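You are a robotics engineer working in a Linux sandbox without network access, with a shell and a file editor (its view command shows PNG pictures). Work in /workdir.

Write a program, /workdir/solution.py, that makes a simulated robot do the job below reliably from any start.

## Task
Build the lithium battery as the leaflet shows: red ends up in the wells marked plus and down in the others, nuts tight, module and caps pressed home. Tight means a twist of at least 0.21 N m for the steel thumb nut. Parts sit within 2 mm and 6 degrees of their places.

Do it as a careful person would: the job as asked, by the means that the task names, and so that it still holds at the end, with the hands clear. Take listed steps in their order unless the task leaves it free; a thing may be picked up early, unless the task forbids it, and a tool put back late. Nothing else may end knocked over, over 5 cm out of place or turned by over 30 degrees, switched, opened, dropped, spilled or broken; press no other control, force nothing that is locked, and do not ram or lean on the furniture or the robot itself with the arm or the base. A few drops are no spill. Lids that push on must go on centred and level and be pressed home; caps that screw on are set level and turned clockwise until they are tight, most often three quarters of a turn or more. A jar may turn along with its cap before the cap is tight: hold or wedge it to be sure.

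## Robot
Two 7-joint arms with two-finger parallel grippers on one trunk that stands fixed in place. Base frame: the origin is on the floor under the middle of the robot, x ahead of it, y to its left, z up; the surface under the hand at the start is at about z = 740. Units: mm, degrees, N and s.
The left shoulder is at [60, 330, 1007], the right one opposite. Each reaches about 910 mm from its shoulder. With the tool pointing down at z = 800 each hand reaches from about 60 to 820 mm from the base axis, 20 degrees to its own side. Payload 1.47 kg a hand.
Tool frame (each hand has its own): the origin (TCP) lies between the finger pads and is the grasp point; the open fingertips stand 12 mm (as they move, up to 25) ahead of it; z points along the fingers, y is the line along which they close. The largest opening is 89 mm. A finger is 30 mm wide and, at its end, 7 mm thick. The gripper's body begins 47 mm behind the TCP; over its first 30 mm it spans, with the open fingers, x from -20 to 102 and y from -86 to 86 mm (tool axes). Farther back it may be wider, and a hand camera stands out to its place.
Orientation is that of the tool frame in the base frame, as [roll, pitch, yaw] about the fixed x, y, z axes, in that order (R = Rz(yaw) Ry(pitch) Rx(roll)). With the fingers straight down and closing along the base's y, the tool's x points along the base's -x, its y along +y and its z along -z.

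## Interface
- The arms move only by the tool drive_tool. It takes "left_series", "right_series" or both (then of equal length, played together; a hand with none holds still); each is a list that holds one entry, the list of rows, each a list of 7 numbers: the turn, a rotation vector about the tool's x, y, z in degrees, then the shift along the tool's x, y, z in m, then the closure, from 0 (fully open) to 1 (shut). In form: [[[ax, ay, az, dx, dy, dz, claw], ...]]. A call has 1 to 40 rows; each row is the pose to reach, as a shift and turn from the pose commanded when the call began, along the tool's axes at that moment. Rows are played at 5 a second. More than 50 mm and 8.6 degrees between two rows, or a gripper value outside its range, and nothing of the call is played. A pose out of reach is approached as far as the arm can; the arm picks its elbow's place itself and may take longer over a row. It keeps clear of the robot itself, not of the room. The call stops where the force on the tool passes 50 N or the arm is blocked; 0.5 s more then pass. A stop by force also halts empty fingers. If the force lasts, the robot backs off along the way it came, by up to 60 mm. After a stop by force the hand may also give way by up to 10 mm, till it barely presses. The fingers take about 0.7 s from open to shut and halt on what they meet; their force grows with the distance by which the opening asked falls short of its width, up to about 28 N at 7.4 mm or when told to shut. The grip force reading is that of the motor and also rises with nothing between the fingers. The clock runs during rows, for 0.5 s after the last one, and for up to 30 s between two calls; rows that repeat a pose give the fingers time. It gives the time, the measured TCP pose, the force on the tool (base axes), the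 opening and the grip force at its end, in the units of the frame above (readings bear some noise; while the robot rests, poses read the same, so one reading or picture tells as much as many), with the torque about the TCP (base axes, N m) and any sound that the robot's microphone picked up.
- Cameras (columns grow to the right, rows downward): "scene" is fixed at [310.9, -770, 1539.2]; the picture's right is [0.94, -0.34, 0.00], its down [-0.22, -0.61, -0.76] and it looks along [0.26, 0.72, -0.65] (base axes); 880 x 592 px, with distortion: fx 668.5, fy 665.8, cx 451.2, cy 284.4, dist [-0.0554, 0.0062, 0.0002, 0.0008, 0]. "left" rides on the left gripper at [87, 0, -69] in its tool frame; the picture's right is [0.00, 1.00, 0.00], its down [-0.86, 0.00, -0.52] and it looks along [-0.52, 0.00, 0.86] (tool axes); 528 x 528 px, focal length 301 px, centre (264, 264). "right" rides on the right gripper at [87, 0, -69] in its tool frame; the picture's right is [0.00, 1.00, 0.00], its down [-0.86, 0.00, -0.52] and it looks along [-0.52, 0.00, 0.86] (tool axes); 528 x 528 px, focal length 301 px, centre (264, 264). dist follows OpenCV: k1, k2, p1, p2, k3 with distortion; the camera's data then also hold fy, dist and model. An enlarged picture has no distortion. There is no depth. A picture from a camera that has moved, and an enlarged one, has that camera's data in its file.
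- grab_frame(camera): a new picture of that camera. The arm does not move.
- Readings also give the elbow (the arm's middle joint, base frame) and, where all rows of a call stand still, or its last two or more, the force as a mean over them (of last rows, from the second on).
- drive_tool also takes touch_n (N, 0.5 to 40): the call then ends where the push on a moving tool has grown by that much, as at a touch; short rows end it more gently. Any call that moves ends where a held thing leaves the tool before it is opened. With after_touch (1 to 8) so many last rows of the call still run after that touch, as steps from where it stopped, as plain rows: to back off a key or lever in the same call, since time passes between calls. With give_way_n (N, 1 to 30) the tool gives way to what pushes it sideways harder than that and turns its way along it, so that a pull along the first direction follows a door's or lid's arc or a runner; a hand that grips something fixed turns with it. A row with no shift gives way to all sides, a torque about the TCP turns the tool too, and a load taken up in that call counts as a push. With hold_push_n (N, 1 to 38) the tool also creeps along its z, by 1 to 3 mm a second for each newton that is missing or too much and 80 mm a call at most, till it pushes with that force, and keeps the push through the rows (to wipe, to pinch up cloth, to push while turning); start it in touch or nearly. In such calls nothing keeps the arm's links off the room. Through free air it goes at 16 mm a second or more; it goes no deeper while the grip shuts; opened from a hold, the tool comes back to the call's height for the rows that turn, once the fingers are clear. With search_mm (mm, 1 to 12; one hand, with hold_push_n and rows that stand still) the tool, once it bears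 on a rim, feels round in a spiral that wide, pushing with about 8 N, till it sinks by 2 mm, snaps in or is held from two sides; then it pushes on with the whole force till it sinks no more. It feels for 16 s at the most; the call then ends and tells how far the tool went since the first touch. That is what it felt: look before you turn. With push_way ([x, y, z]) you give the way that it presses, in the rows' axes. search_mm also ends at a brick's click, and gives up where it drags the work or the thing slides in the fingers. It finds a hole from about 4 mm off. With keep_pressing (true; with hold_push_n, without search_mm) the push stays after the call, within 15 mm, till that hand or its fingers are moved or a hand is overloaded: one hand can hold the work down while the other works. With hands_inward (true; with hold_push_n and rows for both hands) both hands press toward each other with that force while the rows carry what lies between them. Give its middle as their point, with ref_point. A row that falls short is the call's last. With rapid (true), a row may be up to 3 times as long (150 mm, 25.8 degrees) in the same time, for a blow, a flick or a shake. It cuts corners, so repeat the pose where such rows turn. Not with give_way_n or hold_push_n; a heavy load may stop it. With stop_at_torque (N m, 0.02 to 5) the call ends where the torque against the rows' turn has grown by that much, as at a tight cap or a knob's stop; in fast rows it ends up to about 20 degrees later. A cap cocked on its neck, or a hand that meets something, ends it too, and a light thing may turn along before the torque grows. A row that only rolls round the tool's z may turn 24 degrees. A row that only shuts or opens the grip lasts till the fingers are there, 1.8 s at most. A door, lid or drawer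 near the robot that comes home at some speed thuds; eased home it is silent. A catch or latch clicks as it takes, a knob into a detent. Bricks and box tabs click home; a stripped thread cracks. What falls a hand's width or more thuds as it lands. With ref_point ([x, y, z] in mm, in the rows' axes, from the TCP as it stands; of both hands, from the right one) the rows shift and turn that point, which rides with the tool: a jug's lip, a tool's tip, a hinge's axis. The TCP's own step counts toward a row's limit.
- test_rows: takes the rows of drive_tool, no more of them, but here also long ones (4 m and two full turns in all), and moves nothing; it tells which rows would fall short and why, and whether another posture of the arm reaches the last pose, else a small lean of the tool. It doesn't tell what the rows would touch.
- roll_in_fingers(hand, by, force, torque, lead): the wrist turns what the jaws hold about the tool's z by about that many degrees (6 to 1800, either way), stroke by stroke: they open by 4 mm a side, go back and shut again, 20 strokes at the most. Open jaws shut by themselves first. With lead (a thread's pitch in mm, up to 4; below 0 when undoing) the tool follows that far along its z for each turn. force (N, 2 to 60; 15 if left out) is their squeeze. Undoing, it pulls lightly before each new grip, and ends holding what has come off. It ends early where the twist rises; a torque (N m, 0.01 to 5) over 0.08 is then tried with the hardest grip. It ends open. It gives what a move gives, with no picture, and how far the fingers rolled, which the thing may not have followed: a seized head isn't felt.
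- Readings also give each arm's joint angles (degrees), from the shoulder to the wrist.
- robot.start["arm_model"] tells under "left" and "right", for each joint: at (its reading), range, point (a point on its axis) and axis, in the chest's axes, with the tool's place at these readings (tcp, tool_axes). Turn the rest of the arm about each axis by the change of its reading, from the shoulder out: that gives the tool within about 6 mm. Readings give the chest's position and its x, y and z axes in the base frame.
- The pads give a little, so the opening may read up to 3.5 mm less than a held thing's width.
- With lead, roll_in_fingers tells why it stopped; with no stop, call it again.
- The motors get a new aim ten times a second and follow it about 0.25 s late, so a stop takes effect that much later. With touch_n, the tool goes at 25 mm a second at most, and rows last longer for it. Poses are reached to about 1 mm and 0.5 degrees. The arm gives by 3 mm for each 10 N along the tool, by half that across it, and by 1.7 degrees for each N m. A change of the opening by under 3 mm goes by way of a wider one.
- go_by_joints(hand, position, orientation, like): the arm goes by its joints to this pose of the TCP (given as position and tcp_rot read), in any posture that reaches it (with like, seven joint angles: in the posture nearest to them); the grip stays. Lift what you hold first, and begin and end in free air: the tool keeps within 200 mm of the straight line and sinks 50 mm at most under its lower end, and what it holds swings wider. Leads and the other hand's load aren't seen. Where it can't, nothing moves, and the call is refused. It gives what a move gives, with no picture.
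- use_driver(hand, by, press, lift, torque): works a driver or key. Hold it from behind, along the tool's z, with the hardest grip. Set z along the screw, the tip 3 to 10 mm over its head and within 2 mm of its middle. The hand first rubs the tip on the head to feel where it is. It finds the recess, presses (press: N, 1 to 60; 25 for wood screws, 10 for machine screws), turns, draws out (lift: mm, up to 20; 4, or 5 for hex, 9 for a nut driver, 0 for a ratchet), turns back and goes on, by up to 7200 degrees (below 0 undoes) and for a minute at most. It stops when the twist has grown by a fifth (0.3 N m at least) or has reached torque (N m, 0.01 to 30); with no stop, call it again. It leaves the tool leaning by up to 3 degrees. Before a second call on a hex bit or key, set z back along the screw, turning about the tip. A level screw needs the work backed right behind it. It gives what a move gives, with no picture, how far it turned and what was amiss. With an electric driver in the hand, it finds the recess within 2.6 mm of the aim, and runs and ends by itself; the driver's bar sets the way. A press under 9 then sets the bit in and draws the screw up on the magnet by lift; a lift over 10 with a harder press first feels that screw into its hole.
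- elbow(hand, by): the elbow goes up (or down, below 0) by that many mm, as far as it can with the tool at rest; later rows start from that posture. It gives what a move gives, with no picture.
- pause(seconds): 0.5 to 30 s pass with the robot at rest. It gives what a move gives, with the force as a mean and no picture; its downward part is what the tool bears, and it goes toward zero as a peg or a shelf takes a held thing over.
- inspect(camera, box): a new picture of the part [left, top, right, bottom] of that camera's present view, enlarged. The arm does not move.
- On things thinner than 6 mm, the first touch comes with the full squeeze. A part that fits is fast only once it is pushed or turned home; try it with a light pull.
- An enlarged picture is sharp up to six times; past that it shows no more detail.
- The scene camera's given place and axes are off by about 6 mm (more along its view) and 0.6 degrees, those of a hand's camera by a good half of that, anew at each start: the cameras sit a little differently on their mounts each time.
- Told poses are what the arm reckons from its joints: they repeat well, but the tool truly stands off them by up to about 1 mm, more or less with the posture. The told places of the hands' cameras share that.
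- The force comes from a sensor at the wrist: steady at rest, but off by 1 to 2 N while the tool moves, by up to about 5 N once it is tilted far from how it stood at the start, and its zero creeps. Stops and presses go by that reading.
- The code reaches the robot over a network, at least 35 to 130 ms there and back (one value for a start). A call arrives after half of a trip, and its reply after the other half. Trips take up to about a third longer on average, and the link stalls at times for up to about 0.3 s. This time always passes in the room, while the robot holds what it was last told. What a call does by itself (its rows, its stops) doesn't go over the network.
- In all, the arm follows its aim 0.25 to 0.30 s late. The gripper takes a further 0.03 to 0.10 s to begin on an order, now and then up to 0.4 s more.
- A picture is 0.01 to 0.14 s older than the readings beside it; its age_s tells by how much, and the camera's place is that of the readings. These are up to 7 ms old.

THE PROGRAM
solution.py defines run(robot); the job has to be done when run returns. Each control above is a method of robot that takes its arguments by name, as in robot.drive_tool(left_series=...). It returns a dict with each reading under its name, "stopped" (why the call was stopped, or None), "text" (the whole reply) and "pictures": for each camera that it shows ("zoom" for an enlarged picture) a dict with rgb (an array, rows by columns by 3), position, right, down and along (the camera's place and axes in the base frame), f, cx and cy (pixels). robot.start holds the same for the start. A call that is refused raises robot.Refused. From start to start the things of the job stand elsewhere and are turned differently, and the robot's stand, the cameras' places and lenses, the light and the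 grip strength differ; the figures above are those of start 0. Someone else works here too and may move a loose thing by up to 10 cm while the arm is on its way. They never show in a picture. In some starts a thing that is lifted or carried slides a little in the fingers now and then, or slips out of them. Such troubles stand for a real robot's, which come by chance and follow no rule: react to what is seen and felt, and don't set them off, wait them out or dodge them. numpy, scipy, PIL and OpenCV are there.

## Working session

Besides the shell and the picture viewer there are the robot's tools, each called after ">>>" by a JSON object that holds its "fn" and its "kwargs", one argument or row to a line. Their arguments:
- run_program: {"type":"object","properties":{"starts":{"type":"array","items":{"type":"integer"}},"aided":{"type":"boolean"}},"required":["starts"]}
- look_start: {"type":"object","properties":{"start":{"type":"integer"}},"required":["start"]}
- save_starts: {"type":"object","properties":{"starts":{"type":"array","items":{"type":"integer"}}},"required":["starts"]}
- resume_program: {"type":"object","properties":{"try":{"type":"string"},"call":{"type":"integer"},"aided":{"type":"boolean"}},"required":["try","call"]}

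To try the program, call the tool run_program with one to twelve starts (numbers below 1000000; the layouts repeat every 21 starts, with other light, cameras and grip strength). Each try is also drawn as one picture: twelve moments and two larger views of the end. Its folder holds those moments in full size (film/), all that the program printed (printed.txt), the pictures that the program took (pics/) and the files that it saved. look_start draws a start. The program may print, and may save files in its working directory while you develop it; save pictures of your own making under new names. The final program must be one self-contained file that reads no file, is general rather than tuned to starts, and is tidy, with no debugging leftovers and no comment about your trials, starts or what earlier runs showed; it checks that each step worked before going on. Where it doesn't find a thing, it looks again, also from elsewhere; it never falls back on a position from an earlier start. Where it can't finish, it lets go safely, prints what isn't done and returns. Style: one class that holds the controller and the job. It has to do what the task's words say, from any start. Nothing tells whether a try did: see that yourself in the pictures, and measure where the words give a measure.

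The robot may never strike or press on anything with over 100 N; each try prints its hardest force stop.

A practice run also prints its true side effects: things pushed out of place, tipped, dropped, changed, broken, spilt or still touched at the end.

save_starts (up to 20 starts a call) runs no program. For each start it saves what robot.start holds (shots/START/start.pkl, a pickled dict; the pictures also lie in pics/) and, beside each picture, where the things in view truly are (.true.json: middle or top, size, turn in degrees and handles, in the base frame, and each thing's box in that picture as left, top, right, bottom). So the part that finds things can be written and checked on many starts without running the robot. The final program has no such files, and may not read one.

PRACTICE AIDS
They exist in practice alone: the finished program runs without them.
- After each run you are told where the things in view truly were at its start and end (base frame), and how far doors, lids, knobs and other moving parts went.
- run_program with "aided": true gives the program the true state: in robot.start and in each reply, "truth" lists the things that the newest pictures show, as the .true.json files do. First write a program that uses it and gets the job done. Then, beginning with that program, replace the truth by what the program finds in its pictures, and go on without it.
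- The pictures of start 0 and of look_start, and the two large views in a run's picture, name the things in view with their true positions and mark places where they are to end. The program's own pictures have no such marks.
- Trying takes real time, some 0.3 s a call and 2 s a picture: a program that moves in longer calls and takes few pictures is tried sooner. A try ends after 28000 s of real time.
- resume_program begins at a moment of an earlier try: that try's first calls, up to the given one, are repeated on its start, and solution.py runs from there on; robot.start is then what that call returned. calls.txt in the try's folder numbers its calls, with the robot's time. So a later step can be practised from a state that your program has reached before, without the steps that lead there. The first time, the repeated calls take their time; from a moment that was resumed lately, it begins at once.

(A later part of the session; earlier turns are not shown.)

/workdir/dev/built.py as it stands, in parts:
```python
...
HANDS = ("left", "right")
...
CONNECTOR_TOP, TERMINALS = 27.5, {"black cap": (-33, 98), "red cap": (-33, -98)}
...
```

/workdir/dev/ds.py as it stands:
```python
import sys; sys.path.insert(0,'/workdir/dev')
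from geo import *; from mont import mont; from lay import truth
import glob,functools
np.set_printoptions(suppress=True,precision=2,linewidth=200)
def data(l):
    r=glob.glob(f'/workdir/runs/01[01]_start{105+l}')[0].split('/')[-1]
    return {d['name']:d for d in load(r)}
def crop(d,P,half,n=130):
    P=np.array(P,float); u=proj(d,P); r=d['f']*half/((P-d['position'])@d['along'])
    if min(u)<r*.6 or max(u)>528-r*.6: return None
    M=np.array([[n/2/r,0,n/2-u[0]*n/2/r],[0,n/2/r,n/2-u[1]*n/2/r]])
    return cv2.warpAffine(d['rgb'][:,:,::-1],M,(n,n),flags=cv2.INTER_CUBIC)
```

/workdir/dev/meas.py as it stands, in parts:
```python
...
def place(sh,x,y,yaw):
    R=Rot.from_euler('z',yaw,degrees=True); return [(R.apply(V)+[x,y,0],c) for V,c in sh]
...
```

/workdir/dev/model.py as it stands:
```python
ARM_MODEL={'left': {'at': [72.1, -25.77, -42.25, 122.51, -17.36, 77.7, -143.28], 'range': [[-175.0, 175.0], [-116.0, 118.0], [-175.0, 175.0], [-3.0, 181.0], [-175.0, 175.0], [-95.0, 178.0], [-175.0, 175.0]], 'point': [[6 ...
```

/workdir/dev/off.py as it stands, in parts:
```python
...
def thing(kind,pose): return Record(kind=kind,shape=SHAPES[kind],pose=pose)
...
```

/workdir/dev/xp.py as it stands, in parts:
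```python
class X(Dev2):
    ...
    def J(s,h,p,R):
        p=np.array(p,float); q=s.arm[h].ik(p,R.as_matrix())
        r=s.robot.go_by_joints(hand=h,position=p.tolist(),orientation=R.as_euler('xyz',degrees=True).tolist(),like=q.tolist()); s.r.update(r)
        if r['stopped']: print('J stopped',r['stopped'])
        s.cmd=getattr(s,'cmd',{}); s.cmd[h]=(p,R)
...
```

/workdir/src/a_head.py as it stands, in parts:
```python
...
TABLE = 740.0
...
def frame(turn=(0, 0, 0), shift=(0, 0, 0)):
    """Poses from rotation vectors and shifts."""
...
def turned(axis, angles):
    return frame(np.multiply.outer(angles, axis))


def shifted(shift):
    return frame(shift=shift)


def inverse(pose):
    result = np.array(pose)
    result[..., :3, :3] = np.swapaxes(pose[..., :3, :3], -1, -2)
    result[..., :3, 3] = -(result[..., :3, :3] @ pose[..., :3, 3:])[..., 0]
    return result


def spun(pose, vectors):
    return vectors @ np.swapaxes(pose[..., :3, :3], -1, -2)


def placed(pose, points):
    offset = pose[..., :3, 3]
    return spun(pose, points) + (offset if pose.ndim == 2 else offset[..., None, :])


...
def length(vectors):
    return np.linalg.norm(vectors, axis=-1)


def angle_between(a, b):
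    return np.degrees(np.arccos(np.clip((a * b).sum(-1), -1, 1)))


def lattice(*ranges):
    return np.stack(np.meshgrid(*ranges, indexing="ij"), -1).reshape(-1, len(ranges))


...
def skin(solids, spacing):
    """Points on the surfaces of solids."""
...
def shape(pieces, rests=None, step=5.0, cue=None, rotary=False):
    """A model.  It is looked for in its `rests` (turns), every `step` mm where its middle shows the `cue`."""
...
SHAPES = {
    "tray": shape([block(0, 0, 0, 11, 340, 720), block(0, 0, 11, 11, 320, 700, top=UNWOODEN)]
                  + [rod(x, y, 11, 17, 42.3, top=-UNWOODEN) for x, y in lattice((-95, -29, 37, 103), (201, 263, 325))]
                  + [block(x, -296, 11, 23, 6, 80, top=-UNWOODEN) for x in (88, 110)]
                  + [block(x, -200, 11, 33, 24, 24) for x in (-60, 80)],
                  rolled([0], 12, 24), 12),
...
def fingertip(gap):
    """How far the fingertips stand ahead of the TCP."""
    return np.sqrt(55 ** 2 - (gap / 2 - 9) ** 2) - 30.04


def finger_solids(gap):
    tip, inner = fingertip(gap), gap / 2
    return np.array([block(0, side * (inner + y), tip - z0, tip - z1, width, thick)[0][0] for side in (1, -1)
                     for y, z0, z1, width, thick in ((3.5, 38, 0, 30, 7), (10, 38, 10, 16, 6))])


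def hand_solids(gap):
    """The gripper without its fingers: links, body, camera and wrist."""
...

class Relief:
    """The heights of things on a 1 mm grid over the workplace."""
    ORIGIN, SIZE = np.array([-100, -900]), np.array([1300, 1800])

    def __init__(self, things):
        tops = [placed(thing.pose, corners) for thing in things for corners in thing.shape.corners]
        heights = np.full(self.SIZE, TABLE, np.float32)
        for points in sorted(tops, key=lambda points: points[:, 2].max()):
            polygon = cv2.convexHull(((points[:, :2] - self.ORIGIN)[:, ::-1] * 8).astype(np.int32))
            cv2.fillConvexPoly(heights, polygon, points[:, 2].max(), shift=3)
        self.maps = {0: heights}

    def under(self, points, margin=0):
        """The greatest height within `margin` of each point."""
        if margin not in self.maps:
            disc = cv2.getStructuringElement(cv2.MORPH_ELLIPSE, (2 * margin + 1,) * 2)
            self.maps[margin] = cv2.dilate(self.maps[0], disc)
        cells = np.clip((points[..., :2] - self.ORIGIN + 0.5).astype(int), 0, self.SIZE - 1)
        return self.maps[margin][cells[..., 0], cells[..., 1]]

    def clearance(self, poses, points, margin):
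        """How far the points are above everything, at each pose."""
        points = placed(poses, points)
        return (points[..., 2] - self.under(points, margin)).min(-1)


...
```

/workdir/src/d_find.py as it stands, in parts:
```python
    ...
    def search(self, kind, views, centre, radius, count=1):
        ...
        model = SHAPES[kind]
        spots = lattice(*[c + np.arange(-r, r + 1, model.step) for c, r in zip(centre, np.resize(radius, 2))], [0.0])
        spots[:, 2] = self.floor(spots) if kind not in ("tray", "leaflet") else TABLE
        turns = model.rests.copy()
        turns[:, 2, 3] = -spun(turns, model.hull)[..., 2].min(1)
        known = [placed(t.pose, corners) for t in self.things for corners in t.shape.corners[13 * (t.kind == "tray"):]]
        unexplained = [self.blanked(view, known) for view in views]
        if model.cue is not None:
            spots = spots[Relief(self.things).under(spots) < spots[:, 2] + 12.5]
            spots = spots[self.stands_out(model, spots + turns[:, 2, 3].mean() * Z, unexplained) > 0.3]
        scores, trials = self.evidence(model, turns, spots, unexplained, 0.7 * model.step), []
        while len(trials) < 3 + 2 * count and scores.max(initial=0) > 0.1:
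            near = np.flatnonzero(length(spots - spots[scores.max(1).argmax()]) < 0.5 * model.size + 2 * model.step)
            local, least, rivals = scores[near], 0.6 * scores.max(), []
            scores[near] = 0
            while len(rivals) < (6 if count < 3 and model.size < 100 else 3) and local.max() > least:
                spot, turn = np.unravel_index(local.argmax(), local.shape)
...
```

```bash
cd /workdir; cat runs/017_start16/out.txt | cut -c1-260 | head -70; python3 - <<'E'
import sys; sys.path.insert(0,'dev')
from model import *
import numpy as np
for h in ARM_MODEL:
    m=ARM_MODEL[h]; P=np.array(m['point']); print(np.linalg.norm(np.diff(P,axis=0),axis=1), np.linalg.norm(np.array(m['tcp'])-P[6]))
E
```

```text
grip gap 30.0 f 26.7 F [-0.1, 0.2, -0.2] t 16.4 []
mod_in [144, 206, 383, 445] 2.21 times; it has an f, cx and cy of its own (528, 528, 3)
over to [325. -39. 825.] err [ 0.2  0.1 -0.4] [ 0.  -0.1  0.2] F [0.0, 0.3, 0.0] M [-0.04, 0.0, 0.0] gap 30.0 t 22.1  []
mod_over [144, 206, 383, 445] 2.21 times; it has an f, cx and cy of its own (528, 528, 3)
mod touch to [325. -39. 804.] err [0.1 0.2 9.9] [ 0.  -0.1  0.2] F [0.0, -0.2, -0.2] M [-0.01, -0.06, 0.03] gap 30.0 t 24.3 stopped in row 8 (right hand): the force on the tool changed by as much as was asked; the commanded pose now lies on the row's line, as 
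mod push 8 to [325.1 -38.8 813.9] err [ 0.1 -0.1 -2.3] [-0.1  0.1  0.1] F [-2.3, -3.0, 7.2] M [-0.09, 0.08, 0.06] gap 30.0 t 26.1  []
mod push 16 to [325.2 -38.9 811.6] err [ 0.  -0.1 -1.9] [0. 0. 0.] F [-5.0, -6.0, 16.0] M [-0.2, 0.18, 0.05] gap 30.0 t 27.9  []
mod push 24 to [325.2 -39.  809.7] err [-0.1  0.2 -4.1] [ 0.2  0.  -0.1] F [-7.4, -8.4, 23.7] M [-0.19, 0.2, 0.02] gap 30.0 t 29.7  ['heard: snap']
mod push 32 to [325.1 -38.8 805.6] err [-0.1  1.5 -6.2] [ 0.1 -0.1 -0. ] F [-9.8, -7.8, 27.4] M [-0.12, 0.18, -0.01] gap 30.0 t 31.5  []
mod_on [144, 206, 383, 445] 2.21 times; it has an f, cx and cy of its own (528, 528, 3)
mod touch to [325.  -39.  812.5] err [ 0.4 -1.1  6.2] [-0.   0.1  0. ] F [-0.2, -0.1, 0.6] M [-0.05, 0.01, -0.01] gap 0.0 t 37.8 stopped in row 4 (right hand): the force on the tool changed by as much as was asked; the commanded pose now lies on the row's line
mod press 10 to [325.4 -40.1 818.7] err [ 0.1  0.1 -0.1] [-0.1 -0.  -0. ] F [-3.6, -3.1, 9.5] M [-0.18, 0.0, -0.02] gap 0.0 t 39.6  []
mod press 20 to [325.5 -40.  818.6] err [0.1 0.  0. ] [0. 0. 0.] F [-6.1, -6.3, 19.0] M [-0.28, 0.14, -0.02] gap 0.0 t 41.4  []
mod press 30 to [325.6 -40.  818.6] err [ 0.1  0.1 -0.1] [-0.1 -0.   0. ] F [-9.7, -10.3, 30.2] M [-0.38, 0.21, -0.01] gap 0.0 t 43.2  []
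mod press 38 to [325.7 -39.9 818.5] err [0.1 0.  0. ] [ 0.  -0.1 -0. ] F [-10.8, -13.4, 38.8] M [-0.35, 0.29, 0.01] gap 0.0 t 45.0  []
grip gap 19.6 f 26.4 F [-0.1, 0.2, 0.1] t 52.0 []
grip gap 19.2 f 26.0 F [0.0, 0.0, 0.1] t 58.6 []
over to [292.  59. 820.] err [ 0.4 -0.7 -0.3] [-0.07 -0.07  0.1 ] F [0.1, 0.3, -0.2] M [-0.04, 0.02, 0.0] gap 19.2 t 64.1  []
capk_over [180, 241, 347, 409] 3.14 times; it has an f, cx and cy of its own (528, 528, 3)
cap touch to [292.  59. 795.] err [ 0.1 -0.6  4.3] [-0.07 -0.07  0.1 ] F [-0.4, 0.2, 0.3] M [0.0, -0.02, 0.01] gap 19.2 t 67.3 stopped in row 13 (right hand): the force on the tool changed by as much as was asked; the commanded pose now lies on the row's line,
cap push 6 to [292.1  58.4 799.3] err [ 0.1  0.3 -0.1] [ 0.07 -0.07  0.1 ] F [-1.8, -0.3, 4.3] M [-0.01, 0.0, 0.0] gap 19.2 t 69.1  []
cap push 12 to [292.2  58.7 799.2] err [-0.5  0.2 -1. ] [-0.07  0.07  0.  ] F [-3.8, -3.4, 12.5] M [-0.17, 0.07, 0.0] gap 19.2 t 70.9  ['heard: snap']
cap push 18 to [291.7  58.9 798.2] err [ 0.8  0.4 -1.7] [ 0.07 -0.07 -0.  ] F [-4.8, -5.6, 16.6] M [-0.12, 0.08, 0.01] gap 19.2 t 72.7  []
cap push 26 to [292.5  59.3 796.5] err [ 1.   1.3 -5.3] [ 0.14 -0.14 -0.1 ] F [-5.0, -7.3, 26.1] M [-0.2, 0.13, 0.01] gap 19.2 t 74.5  []
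capk_on [180, 242, 347, 409] 3.16 times; it has an f, cx and cy of its own (528, 528, 3)
cap touch to [292.  59. 804.] err [-1.7 -1.8  5.9] [-0.14  0.14  0.1 ] F [0.0, 0.0, 0.5] M [-0.02, 0.02, 0.0] gap 0.0 t 81.5 stopped in row 3 (right hand): the force on the tool changed by as much as was asked; the commanded pose now lies on the row's line, as
cap press 10 to [290.3  57.2 809.9] err [ 0.2  0.4 -0.3] [ 0.07 -0.07 -0.  ] F [-2.7, -3.8, 8.8] M [-0.09, -0.01, 0.0] gap 0.0 t 83.3  []
cap press 20 to [290.5  57.6 809.6] err [ 0.   0.1 -0.1] [0. 0. 0.] F [-5.7, -8.4, 19.7] M [-0.23, 0.03, 0.0] gap 0.0 t 85.1  []
cap press 30 to [290.5  57.7 809.5] err [ 0.2  0.  -0.2] [-0.07 -0.07 -0.  ] F [-8.1, -13.1, 30.5] M [-0.32, 0.13, 0.0] gap 0.0 t 86.9  []
cap press 38 to [290.7  57.7 809.3] err [0.1 0.2 0. ] [0. 0. 0.] F [-10.0, -16.4, 37.4] M [-0.37, 0.15, -0.01] gap 0.0 t 88.7  []
grip gap 19.6 f 26.3 F [-0.4, -0.1, 7.5] t 95.4 []
grip gap 19.6 f 27.3 F [-0.4, 0.1, 2.5] t 102.3 ['stops so far: 1, the hardest at 50 N']
over to [ 292. -137.  820.] err [-0.4  0.2 -0.9] [-0.14  0.14  0.2 ] F [-0.3, -0.3, -0.2] M [0.04, -0.03, 0.0] gap 19.6 t 106.5  ['stops so far: 1, the hardest at 50 N']
capr_over [180, 241, 347, 409] 3.14 times; it has an f, cx and cy of its own (528, 528, 3)
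cap touch to [ 292. -137.  795.] err [-0.1  0.3  9.5] [-0.14  0.14  0.2 ] F [-0.1, 0.0, 0.3] M [-0.01, 0.01, 0.0] gap 19.6 t 109.2 stopped in row 10 (right hand): the force on the tool changed by as much as was asked; the commanded pose now lies on the row's l
cap push 6 to [ 291.9 -136.7  804.5] err [ 1.   0.8 -0.1] [0. 0. 0.] F [-1.3, -1.1, 5.2] M [0.0, 0.0, 0.0] gap 19.6 t 111.0  ['stops so far: 1, the hardest at 50 N']
cap push 12 to [ 292.9 -135.9  804.4] err [ 0.9  0.5 -0.7] [ 0.21 -0.35 -0.  ] F [-0.9, 0.2, 10.0] M [-0.06, -0.02, 0.0] gap 19.6 t 112.8  ['stops so far: 1, the hardest at 50 N']
cap push 18 to [ 293.8 -135.4  803.7] err [ 1.5  0.9 -1.2] [ 0.14 -0.14  0.  ] F [-1.5, -0.8, 17.2] M [-0.09, 0.0, 0.0] gap 19.6 t 114.6  ['stops so far: 1, the hardest at 50 N']
cap push 26 to [ 295.3 -134.5  802.5] err [  0.3   1.  -11.3] [ 0.14 -0.14 -0.  ] F [-1.0, 1.1, 17.9] M [-0.04, 0.04, -0.01] gap 19.2 t 116.4  ['stops so far: 1, the hardest at 50 N']
capr_on [180, 242, 347, 410] 3.14 times; it has an f, cx and cy of its own (528, 528, 3)
cap touch to [ 292. -137.  804.] err [-3.4 -3.5  0. ] [-0.21  0.49  0.  ] F [-0.3, 0.2, 0.3] M [-0.02, -0.04, 0.0] gap 0.0 t 123.4 stopped in row 7 (right hand): the force on the tool changed by as much as was asked; the commanded pose now lies on the row's li
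cap press 10 to [ 288.6 -140.5  804. ] err [ 0.   0.1 -0.1] [0. 0. 0.] F [-3.9, -3.0, 11.3] M [-0.09, 0.04, 0.01] gap 0.0 t 125.2  ['stops so far: 1, the hardest at 50 N']
cap press 20 to [ 288.6 -140.4  803.9] err [ 0.   0.  -0.1] [0. 0. 0.] F [-7.0, -5.4, 19.7] M [-0.18, 0.05, 0.0] gap 0.0 t 127.0  ['stops so far: 1, the hardest at 50 N']
cap press 30 to [ 288.6 -140.4  803.8] err [0.1 0.  0. ] [ 0.07 -0.07 -0.  ] F [-10.5, -9.2, 31.4] M [-0.17, 0.19, 0.03] gap 0.0 t 128.8  ['stops so far: 1, the hardest at 50 N']
cap press 38 to [ 288.7 -140.4  803.8] err [0. 0. 0.] [0. 0. 0.] F [-12.4, -10.4, 35.9] M [-0.23, 0.16, 0.02] gap 0.0 t 130.6  ['stops so far: 1, the hardest at 50 N']
side_r [216, 236, 312, 332] 5.50 times; it has an f, cx and cy of its own (528, 528, 3)
side_m [217, 237, 309, 329] 5.74 times; it has an f, cx and cy of its own (528, 528, 3)
grip gap 27.6 f 27.1 F [0.0, 0.4, -0.2] t 144.4 ['stops so far: 1, the hardest at 50 N']
[16.1, -2.1, 3.8, 122.2, 0.1, 60.0, -120.4]
over to [ 485. -176.  895.] err [-0.2 -1.  -0.2] [-0.09  0.21  0.1 ] F [0.0, 0.2, -0.5] M [-0.03, 0.01, 0.0] gap 27.6 t 149.8  ['stops so far: 1, the hardest at 50 N']
nut on to [ 485. -176.  865.] err [ 0.5 -0.7 13.3] [-0.08  0.06  0.1 ] F [0.0, 0.6, 0.6] M [-0.06, -0.03, 0.01] gap 27.6 t 152.1 stopped in row 9 (right hand): the force on the tool changed by as much as was asked; the commanded pose now lies on the row's line
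turn [ 485.1 -175.8  877.5] [179.8, 0.1, -100.2] [21.5, 3.6, -1.6, 128.5, 0.3, 48.0, 119.8] 27.6 [-2.2, 1.6, 2.8] [0.04, -0.01, 0.02] 155.1 None ['stops so far: 1, the hardest at 50 N']
back [ 484.9 -176.5  876. ] [-180.0, 0.0, 140.1] [12.4, 3.6, 7.5, 128.8, -0.6, 47.6, -119.8] 27.6 [0.4, 0.6, -0.5] [-0.04, 0.01, 0.01] 159.3 None ['stops so far: 1, the hardest at 50 N']
nut0 [180, 241, 347, 409] 3.14 times; it has an f, cx and cy of its own (528, 528, 3)
turn [ 485.  -176.1  875. ] [-179.9, 0.0, -100.2] [19.2, 3.6, 0.7, 129.0, -0.1, 47.3, 120.2] 27.1 [-1.4, 1.8, 2.8] [-0.08, -0.06, 0.02] 162.6 None ['stops so far: 1, the hardest at 50 N']
back [ 485.1 -176.7  874.5] [179.8, 0.1, 140.1] [10.3, 3.6, 9.6, 129.1, -0.8, 47.1, -119.6] 27.1 [-0.4, 0.1, 0.0] [-0.02, -0.08, 0.01] 166.4 None ['stops so far: 1, the hardest at 50 N']
turn [ 484.7 -176.1  873.9] [-179.9, 0.1, -100.1] [17.6, 3.7, 2.4, 129.1, -0.2, 47.1, 120.2] 27.1 [-1.3, 3.1, -0.6] [-0.02, -0.05, 0.03] 169.0 None ['stops so far: 1, the hardest at 50 N']
back [ 485.4 -176.8  873.7] [179.9, 0.2, 139.9] [8.7, 3.7, 11.3, 129.1, -1.2, 47.0, -119.2] 27.1 [-0.4, 0.5, -0.3] [-0.05, -0.06, 0.0] 172.8 None ['stops so far: 1, the hardest at 50 N']
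turn [ 485.1 -176.   872.8] [180.0, 0.3, -99.8] [16.4, 3.8, 3.4, 129.1, 0.0, 46.9, 119.6] 27.1 [-0.8, 3.1, -0.4] [-0.07, -0.01, 0.02] 175.5 None ['stops so far: 1, the hardest at 50 N']
back [ 484.8 -176.4  872.9] [-180.0, 0.1, 139.8] [7.6, 3.9, 12.4, 129.1, -1.3, 47.1, -119.0] 27.1 [0.1, 0.3, -0.3] [-0.03, -0.01, 0.03] 179.3 None ['stops so far: 1, the hardest at 50 N']
turn [ 484.7 -176.6  872.4] [-179.9, 0.0, -100.1] [15.8, 3.8, 4.1, 129.2, -0.5, 46.9, 120.3] 27.1 [-0.5, 0.7, -0.2] [-0.05, -0.04, 0.03] 181.9 None ['stops so far: 1, the hardest at 50 N']
back [ 484.8 -176.5  872.6] [179.9, 0.1, 140.3] [7.0, 3.9, 13.0, 129.2, -1.2, 46.8, -119.5] 27.1 [-0.3, 0.8, -0.5] [-0.09, -0.02, 0.0] 185.7 None ['stops so far: 1, the hardest at 50 N']
turn [ 484.9 -176.2  871.6] [179.9, 0.0, -100.0] [15.4, 4.0, 4.5, 129.0, -0.3, 47.0, 120.1] 27.1 [-0.3, 0.9, -0.4] [-0.06, -0.02, 0.03] 188.3 None ['stops so far: 1, the hardest at 50 N']
back [ 484.7 -176.2  871.5] [180.0, 0.1, 140.0] [6.3, 4.0, 13.7, 129.2, -1.4, 46.8, -119.0] 27.1 [-0.8, 0.3, -0.1] [-0.04, -0.07, 0.01] 192.1 None ['stops so far: 1, the hardest at 50 N']
nut5 [180, 241, 347, 409] 3.14 times; it has an f, cx and cy of its own (528, 528, 3)
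[  0.         293.02126203  52.48190164 351.16322416   0.
 123.25242391] 149.80006675565934
[  0.         292.98235442  52.59030329 351.07799703   0.
 123.24029374] 149.80033377799933
```

```bash
cd /workdir; python3 - <<'E'
s=open('src/a_head.py').read()
i=s.index('class Relief:')
s=s[:i]+'''# ---------------------------------------------------------------- heights
GRID_ORIGIN, GRID_SIZE = np.array([-100, -900]), np.array([1300, 1800])


def relief_of(things):
    """The heights of things on a 1 mm grid over the workplace, kept by the margin they are widened by."""
    tops = [placed(thing.pose, corners) for thing in things for corners in thing.shape.corners]
    heights = np.full(GRID_SIZE, TABLE, np.float32)
    for points in sorted(tops, key=lambda points: points[:, 2].max()):
        polygon = cv2.convexHull(((points[:, :2] - GRID_ORIGIN)[:, ::-1] * 8).astype(np.int32))
        cv2.fillConvexPoly(heights, polygon, points[:, 2].max(), shift=3)
    return {0: heights}


def under(relief, points, margin=0):
    """The greatest height within `margin` of each point."""
    if margin not in relief:
        form = cv2.MORPH_ELLIPSE if margin < 10 else cv2.MORPH_RECT
        relief[margin] = cv2.dilate(relief[0], cv2.getStructuringElement(form, (2 * margin + 1,) * 2))
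    cells = np.clip((points[..., :2] - GRID_ORIGIN + 0.5).astype(int), 0, GRID_SIZE - 1)
    return relief[margin][cells[..., 0], cells[..., 1]]


def clearance(relief, poses, points, margin):
    """For each pose, how far the points that ride with it are above everything."""
    batches = (placed(batch, points) for batch in np.array_split(poses, len(poses) // 500 + 1))
    return np.concatenate([(cloud[..., 2] - under(relief, cloud, margin)).min(-1) for cloud in batches])


'''
open('src/a_head.py','w').write(s)
s=open('src/d_find.py').read()
s=s.replace("Relief(self.things).under(spots)","under(relief_of(self.things), spots)")
open('src/d_find.py','w').write(s)
E
cat > src/a_more.py <<'E'
# ---------------------------------------------------------------- grips
OPENING_SPARE = 10.0
TURNS = np.arange(0, 360, 7.5)


def hand_points(shut, opened):
    """Points on the fingers, on their links and on the rest of the hand, as it closes from one gap to the other."""
    gaps = (shut, opened)
    return [np.vstack([skin(finger_solids(gap), 7) for gap in gaps]),
            np.vstack([skin(hand_solids(gap)[:6], 14) for gap in gaps]), skin(hand_solids(shut)[6:], 24)]


def pinch(kind, closings, width, face, enough, depths, sides=(0,), turns=TURNS):
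    """The tool poses, in a part's axes, that pinch it along the y axes of the `closings`.

    `face` is the extent (x, z) of what the pads can press on, and `enough` the share of it that holds well.
    """
    contacts = lattice(*[np.linspace(-0.5, 0.5, min(int(extent) + 1, 41)) * extent for extent in (face[0], 0, face[1])])
    body, tip, tools, costs = skin(SHAPES[kind].solids, 4), fingertip(width), [], []
    for approach in (closings[:, None] @ turned(Y, np.array(turns, float))).reshape(-1, 4, 4):
        x, _, z = spun(inverse(inverse(closings[0]) @ approach) if False else inverse(approach), contacts).T
    return Record()
E
echo
```

```text
(no output)
```

```bash
cd /workdir; cat > src/a_more.py <<'E'
# ---------------------------------------------------------------- grips
def hand_points(*gaps):
    """Points on the fingers, on their links and on the rest of the hand, at each of these openings."""
    return [np.vstack([skin(finger_solids(gap), 7) for gap in gaps]),
            np.vstack([skin(hand_solids(gap)[:6], 14) for gap in gaps]), skin(hand_solids(gaps[0])[6:], 24)]


def pinch(kind, closings, width, face, enough, depths, sides=(0,), turns=48, spare=10.0, cost=0.0):
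    """The tool poses, in a part's axes, that pinch it along the y axes of the `closings`, and what each costs.

    `face` is the extent in x and z of what the pads can press on, `enough` the share of it that holds well.
    """
    contacts = lattice(*[np.linspace(-0.5, 0.5, min(int(size) + 1, 41)) * size for size in (face[0], 0, face[1])])
    body, tip, grips, costs = skin(SHAPES[kind].solids, 5), fingertip(width), [], []
    depth, side = lattice(depths, sides).T[..., None]
    for closing in closings:
        for turn in turned(Y, np.linspace(0, 360, turns, endpoint=False)):
            x, _, z = spun(inverse(turn), contacts).T
            end = z.min() + depth
            middle = (x * (z < end)).sum(1, keepdims=True) / (z < end).sum(1, keepdims=True) + side
            hold = ((abs(x - middle) < 14) & (z < end - 0.5) & (z > end - 38)).mean(1) / enough
            tools = closing @ turn @ shifted(np.c_[middle, 0 * end, end - tip])
            u, v, w = np.moveaxis(placed(inverse(tools), body), -1, 0)
            on_palm = w < np.where(abs(u) < 45, tip - 50, -55)
            on_finger = (abs(v) > width / 2 + 0.6) & (abs(u) < 17) & (w < tip + 1.5)
            good = (hold > 0.25) & ~(on_palm | on_finger).any(1)
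            grips.append(tools[good])
            costs.append((cost + 5 * (1 - np.minimum(hold, 1)) ** 2 + (side[:, 0] / 12) ** 2 - 0.2 * np.minimum(hold, 1.3))[good])
    return Record(width=width, opening=width + spare, grips=np.concatenate(grips), costs=np.concatenate(costs),
                  points=hand_points(width, width + spare))


def both_ways(turn=(0, 0, 0), shift=(0, 0, 0)):
    return frame(turn, shift) @ turned(Z, np.array([0.0, 180.0]))


SIDES = (-12, -8, -4, 0, 4, 8, 12)
PINCHES = {
    "cell": [pinch("cell", [frame()], 32, (0, 68), 0.32, (14, 19, 25, 33, 42), (-10, 0, 10)),
             pinch("cell", both_ways(90 * X), 70, (20, 20), 0.8, (16, 19), turns=1, spare=12, cost=1)],
    "divider": [pinch("divider", both_ways(90 * Z), 2, (30, 66), 0.2, (11, 14, 17, 20), spare=8)],
    "lid": [pinch("lid", both_ways(shift=20.25 * Z), 60, (24, 14.5), 0.8, (10, 12.5)),
            pinch("lid", both_ways(90 * Z, 20.25 * Z), 24, (30, 14.5), 0.8, (10, 12.5), cost=3)],
    "module": [pinch("module", both_ways(90 * Z), 29.6, (40, 16), 0.55, (10, 14, 18, 24), (-8, 0, 8)),
               pinch("module", both_ways(), 67.6, (29.6, 16), 0.75, (10, 14, 18, 24), (-8, 0, 8))],
    "nut": [pinch("nut", [shifted(5 * Z)], 27.2, (0, 12), 0.9, (6, 9, 12, 15, 19), SIDES)],
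    **{kind: [pinch(kind, [frame()], 19.7, (0, 18), 0.7, (6, 9, 12, 15, 19), SIDES)] for kind in TERMINALS},
}
# How far the hand may lean, and how far the part may be off the hand's axis, when a part goes into its place.
LEAN_LIMITS = {"cell": (31, 99), "divider": (23, 99), "lid": (16, 99), "module": (23, 7), "nut": (3, 1),
               "red cap": (23, 9), "black cap": (23, 9)}


# ---------------------------------------------------------------- arms
def link_moves(arm, joints):
    """How each link has moved from where the arm's model has it."""
    moves = frame((joints - arm.at)[..., None] * arm.axes, arm.points) @ shifted(-arm.points)
    for i in range(1, 7):
        moves[..., i, :, :] = moves[..., i - 1, :, :] @ moves[..., i, :, :]
    return moves


def tool_of(arm, joints):
    return link_moves(arm, joints)[..., 6, :, :] @ arm.tool


def bones(arm, joints):
    """Points along the forearm, the last of them the wrist, and then at the corners of the hand."""
    moves, elbow, wrist = link_moves(arm, joints), arm.points[3], arm.points[5]
    forearm = np.r_[elbow + np.outer((110, -110), arm.axes[3]), np.linspace(elbow, wrist, 5)]
    hand = np.array([(0, 0, -230), (0, 0, 20), (110, 0, -80), (-55, 0, -90), (0, 86, -60), (0, -86, -60)])
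    return np.concatenate([placed(moves[:, 3], forearm), placed(moves[:, 6] @ arm.tool, hand)], 1)


def arm_of(model, chest):
    """An arm's chain, with the measures that it has when all joints read zero."""
    tool = shifted(model["tcp"])
    tool[:3, :3] = Rotation.from_matrix(np.transpose(model["tool_axes"])).as_matrix()
    axes = spun(chest, np.array(model["axis"]))
    arm = Record(at=np.array(model["at"]), points=placed(chest, np.array(model["point"])),
                 axes=axes / length(axes)[:, None], tool=chest @ tool, mirror=np.sign(axes[0, 2]))
    moves = link_moves(arm, np.zeros(7))
    elbow, wrist = (placed(moves[i], arm.points[i]) for i in (3, 5))
    arm.upper, arm.fore = elbow - arm.points[1], wrist - elbow
    arm.wrist = placed(inverse(moves[6] @ arm.tool), wrist)
    return arm


def postures(arm, tools):
    """Joint angles for tool poses, with the third joint at zero so that the elbow stands up; nan if out of reach."""
    x, y, z, position = np.moveaxis(tools[..., :3, :], -1, 0)
    upper, fore = length(arm.upper), length(arm.fore)
    hub = position + arm.wrist[2] * z - arm.points[1]
    pointing, outward = hub * (1, 1, 0), 0 * hub
    for _ in range(8):
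        last, outward = outward, pointing - (pointing * z).sum(-1, keepdims=True) * z
        outward /= length(outward)[..., None] + 1e-9
        wrist = hub + arm.wrist[0] * outward
        span, bearing = length(wrist), np.arctan2(wrist[..., 1], wrist[..., 0])
        slope = np.arccos(wrist[..., 2] / span)
        shoulder = slope - np.arccos(np.clip((upper ** 2 + span ** 2 - fore ** 2) / (2 * upper * span), -1, 1))
        forearm = slope + np.arccos(np.clip((fore ** 2 + span ** 2 - upper ** 2) / (2 * fore * span), -1, 1))
        shoulder, forearm = shoulder - np.arctan2(*arm.upper[::2]), forearm + np.pi - np.arctan2(*arm.fore[::2])
        pointing = np.stack([np.sin(forearm) * np.cos(bearing), np.sin(forearm) * np.sin(bearing), np.cos(forearm)], -1)
    level, hinge = np.stack([-np.sin(bearing), np.cos(bearing), 0 * bearing], -1), np.cross(outward, z)
    twist = np.arctan2((np.cross(level, hinge) * pointing).sum(-1), (level * hinge).sum(-1))
    bend, roll = np.arccos((pointing * z).sum(-1)), np.arctan2(-(outward * y).sum(-1), (outward * x).sum(-1))
    joints = np.degrees(np.stack([arm.mirror * bearing, shoulder, 0 * span, np.pi + shoulder - forearm,
                                  arm.mirror * twist, bend, arm.mirror * roll], -1))
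    within = (joints > (-100, -70, -1, 12, -115, 12, -135)) & (joints < (100, 100, 1, 145, 115, 135, 135))
    return np.where((within.all(-1) & (angle_between(last, outward) < 1))[..., None], joints, np.nan)


class Trouble(Exception):
    """A step did not go as planned."""


class BatteryBuilder:
    """The controller of both arms and the job that it does."""

E
cat > dev/t9.py <<'E'
import time; t0=time.time()
from off import *
print('import',time.time()-t0)
from model import ARM_MODEL
for k,v in PINCHES.items(): print(k,[(len(p.grips),[len(c) for c in p.points]) for p in v])
rng=np.random.default_rng(0)
for h in HANDS:
    a=arm_of(ARM_MODEL[h],shifted(1007.1*Z)); print(a.upper,a.fore,a.wrist,a.mirror)
    q=rng.uniform((-60,-40,0,20,-100,15,-130),(60,60,0,140,100,130,130),(20000,7)); T=tool_of(a,q)
    k=(T[:,2,2]<-.4)&(T[:,2,3]>750)&(T[:,2,3]<1200); q,T=q[k],T[k]
    t0=time.time(); J=postures(a,T); ok=np.isfinite(J[:,0]); print(len(q),time.time()-t0,ok.mean(),np.percentile(abs(J-q)[ok].max(1),[50,90,99,100]))
    E=tool_of(a,J[ok]); print(np.percentile(length(E[:,:3,3]-T[ok][:,:3,3]),[50,99,100])); print(q[~ok][:8])
E
python3 dev/t9.py
```

```text
import 0.695427417755127
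cell [(624, [496, 456, 384]), (4, [496, 456, 384])]
divider [(168, [496, 456, 384])]
lid [(20, [496, 456, 384]), (24, [496, 456, 384])]
module [(1152, [496, 456, 384]), (1120, [496, 456, 384])]
nut [(1680, [496, 456, 384])]
black cap [(1680, [496, 456, 384])]
red cap [(1680, [496, 456, 384])]
[ 52.53  -0.03 293.01] [-77.45  -0.02 342.52] [ -76.07    0.01 -246.83] -1.0Traceback (most recent call last):
  File "/workdir/dev/t9.py", line 11, in <module>
    t0=time.time(); J=postures(a,T); ok=np.isfinite(J[:,0]); print(len(q),time.time()-t0,ok.mean(),np.percentile(abs(J-q)[ok].max(1),[50,90,99,100]))
                                                                                                   ~~~~~~~~~~~~~^^^^^^^^^^^^^^^^^^^^^^^^^^^^^^^^^^^^
    return _quantile_unchecked(
        a, q, axis, out, overwrite_input, method, keepdims, weights)
    return _ureduce(a,
                    func=_quantile_ureduce_func,
    ...<5 lines>...
                    overwrite_input=overwrite_input,
                    method=method)
    r = func(a, **kwargs)
    result = _quantile(arr,
                       quantiles=q,
    ...<2 lines>...
                       out=out,
                       weights=wgt)
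    slices_having_nans = np.isnan(arr[-1, ...])
                                  ~~~^^^^^^^^^
IndexError: index -1 is out of bounds for axis 0 with size 0
```

```bash
cd /workdir; python3 - <<'E'
s=open('src/a_more.py').read()
s=s.replace("forearm + np.pi - np.arctan2(*arm.fore[::2])","forearm - np.arctan2(*arm.fore[::2])").replace("np.pi + shoulder - forearm,","forearm - shoulder,")
s=s.replace("(-100, -70, -1, 12, -115, 12, -135)) & (joints < (100, 100, 1, 145, 115, 135, 135)","(-100, -70, -1, 36, -115, 12, -135)) & (joints < (100, 100, 1, 168, 115, 135, 135)")
open('src/a_more.py','w').write(s)
E
sed -i 's/(-60,-40,0,20,-100,15,-130),(60,60,0,140,100,130,130)/(-60,-40,0,38,-100,15,-130),(60,60,0,165,100,130,130)/' dev/t9.py; python3 dev/t9.py | tail -24
```

```text
black cap [(1680, [496, 456, 384])]
red cap [(1680, [496, 456, 384])]
[ 52.53  -0.03 293.01] [-77.45  -0.02 342.52] [ -76.07    0.01 -246.83] -1.0
5858 0.005865335464477539 0.9600546261522704 [0.02 0.05 0.23 0.42]
[0.12 0.59 1.36]
[[  59.28   38.12    0.     91.67   75.51   24.98   54.19]
 [  31.8    -1.23    0.    121.35  -97.62   21.03 -123.98]
 [  -1.01   45.63    0.     82.74  -63.14   20.2   -44.59]
 [  -2.7    -5.64    0.    151.41  -48.63   15.04  -48.09]
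 [ -22.12   45.52    0.     67.44   74.51   21.74  -35.2 ]
 [ -48.42   24.19    0.     87.61  -37.87   16.12 -110.66]
 [ -53.08   58.58    0.     51.11   67.37   22.96  -46.64]
 [  50.37   47.32    0.     83.43  -49.43   18.28  129.68]]
[ 52.56   0.07 292.97] [-77.48  -0.05 342.42] [ -76.01    0.11 -246.78] 1.0
5788 0.005842924118041992 0.9580165860400829 [0.02 0.05 0.26 0.45]
[0.14 0.66 1.34]
[[ 50.57  12.75   0.   122.72 -70.7   17.71  74.66]
 [ 14.28  27.52   0.    90.62 -88.93  22.82   9.42]
 [-19.52   1.5    0.   135.4  -56.82  19.4  -36.69]
 [ 39.73 -33.09   0.   144.68 -32.43  16.16 -89.83]
 [-28.7   -7.41   0.   159.81  82.23  18.24 114.08]
 [-14.55  31.75   0.   100.33 -98.68  25.74  94.29]
 [-23.04  34.25   0.   105.29  56.17  16.32   8.45]
 [ 30.1   51.64   0.    60.99 -67.23  22.86  99.1 ]]
```

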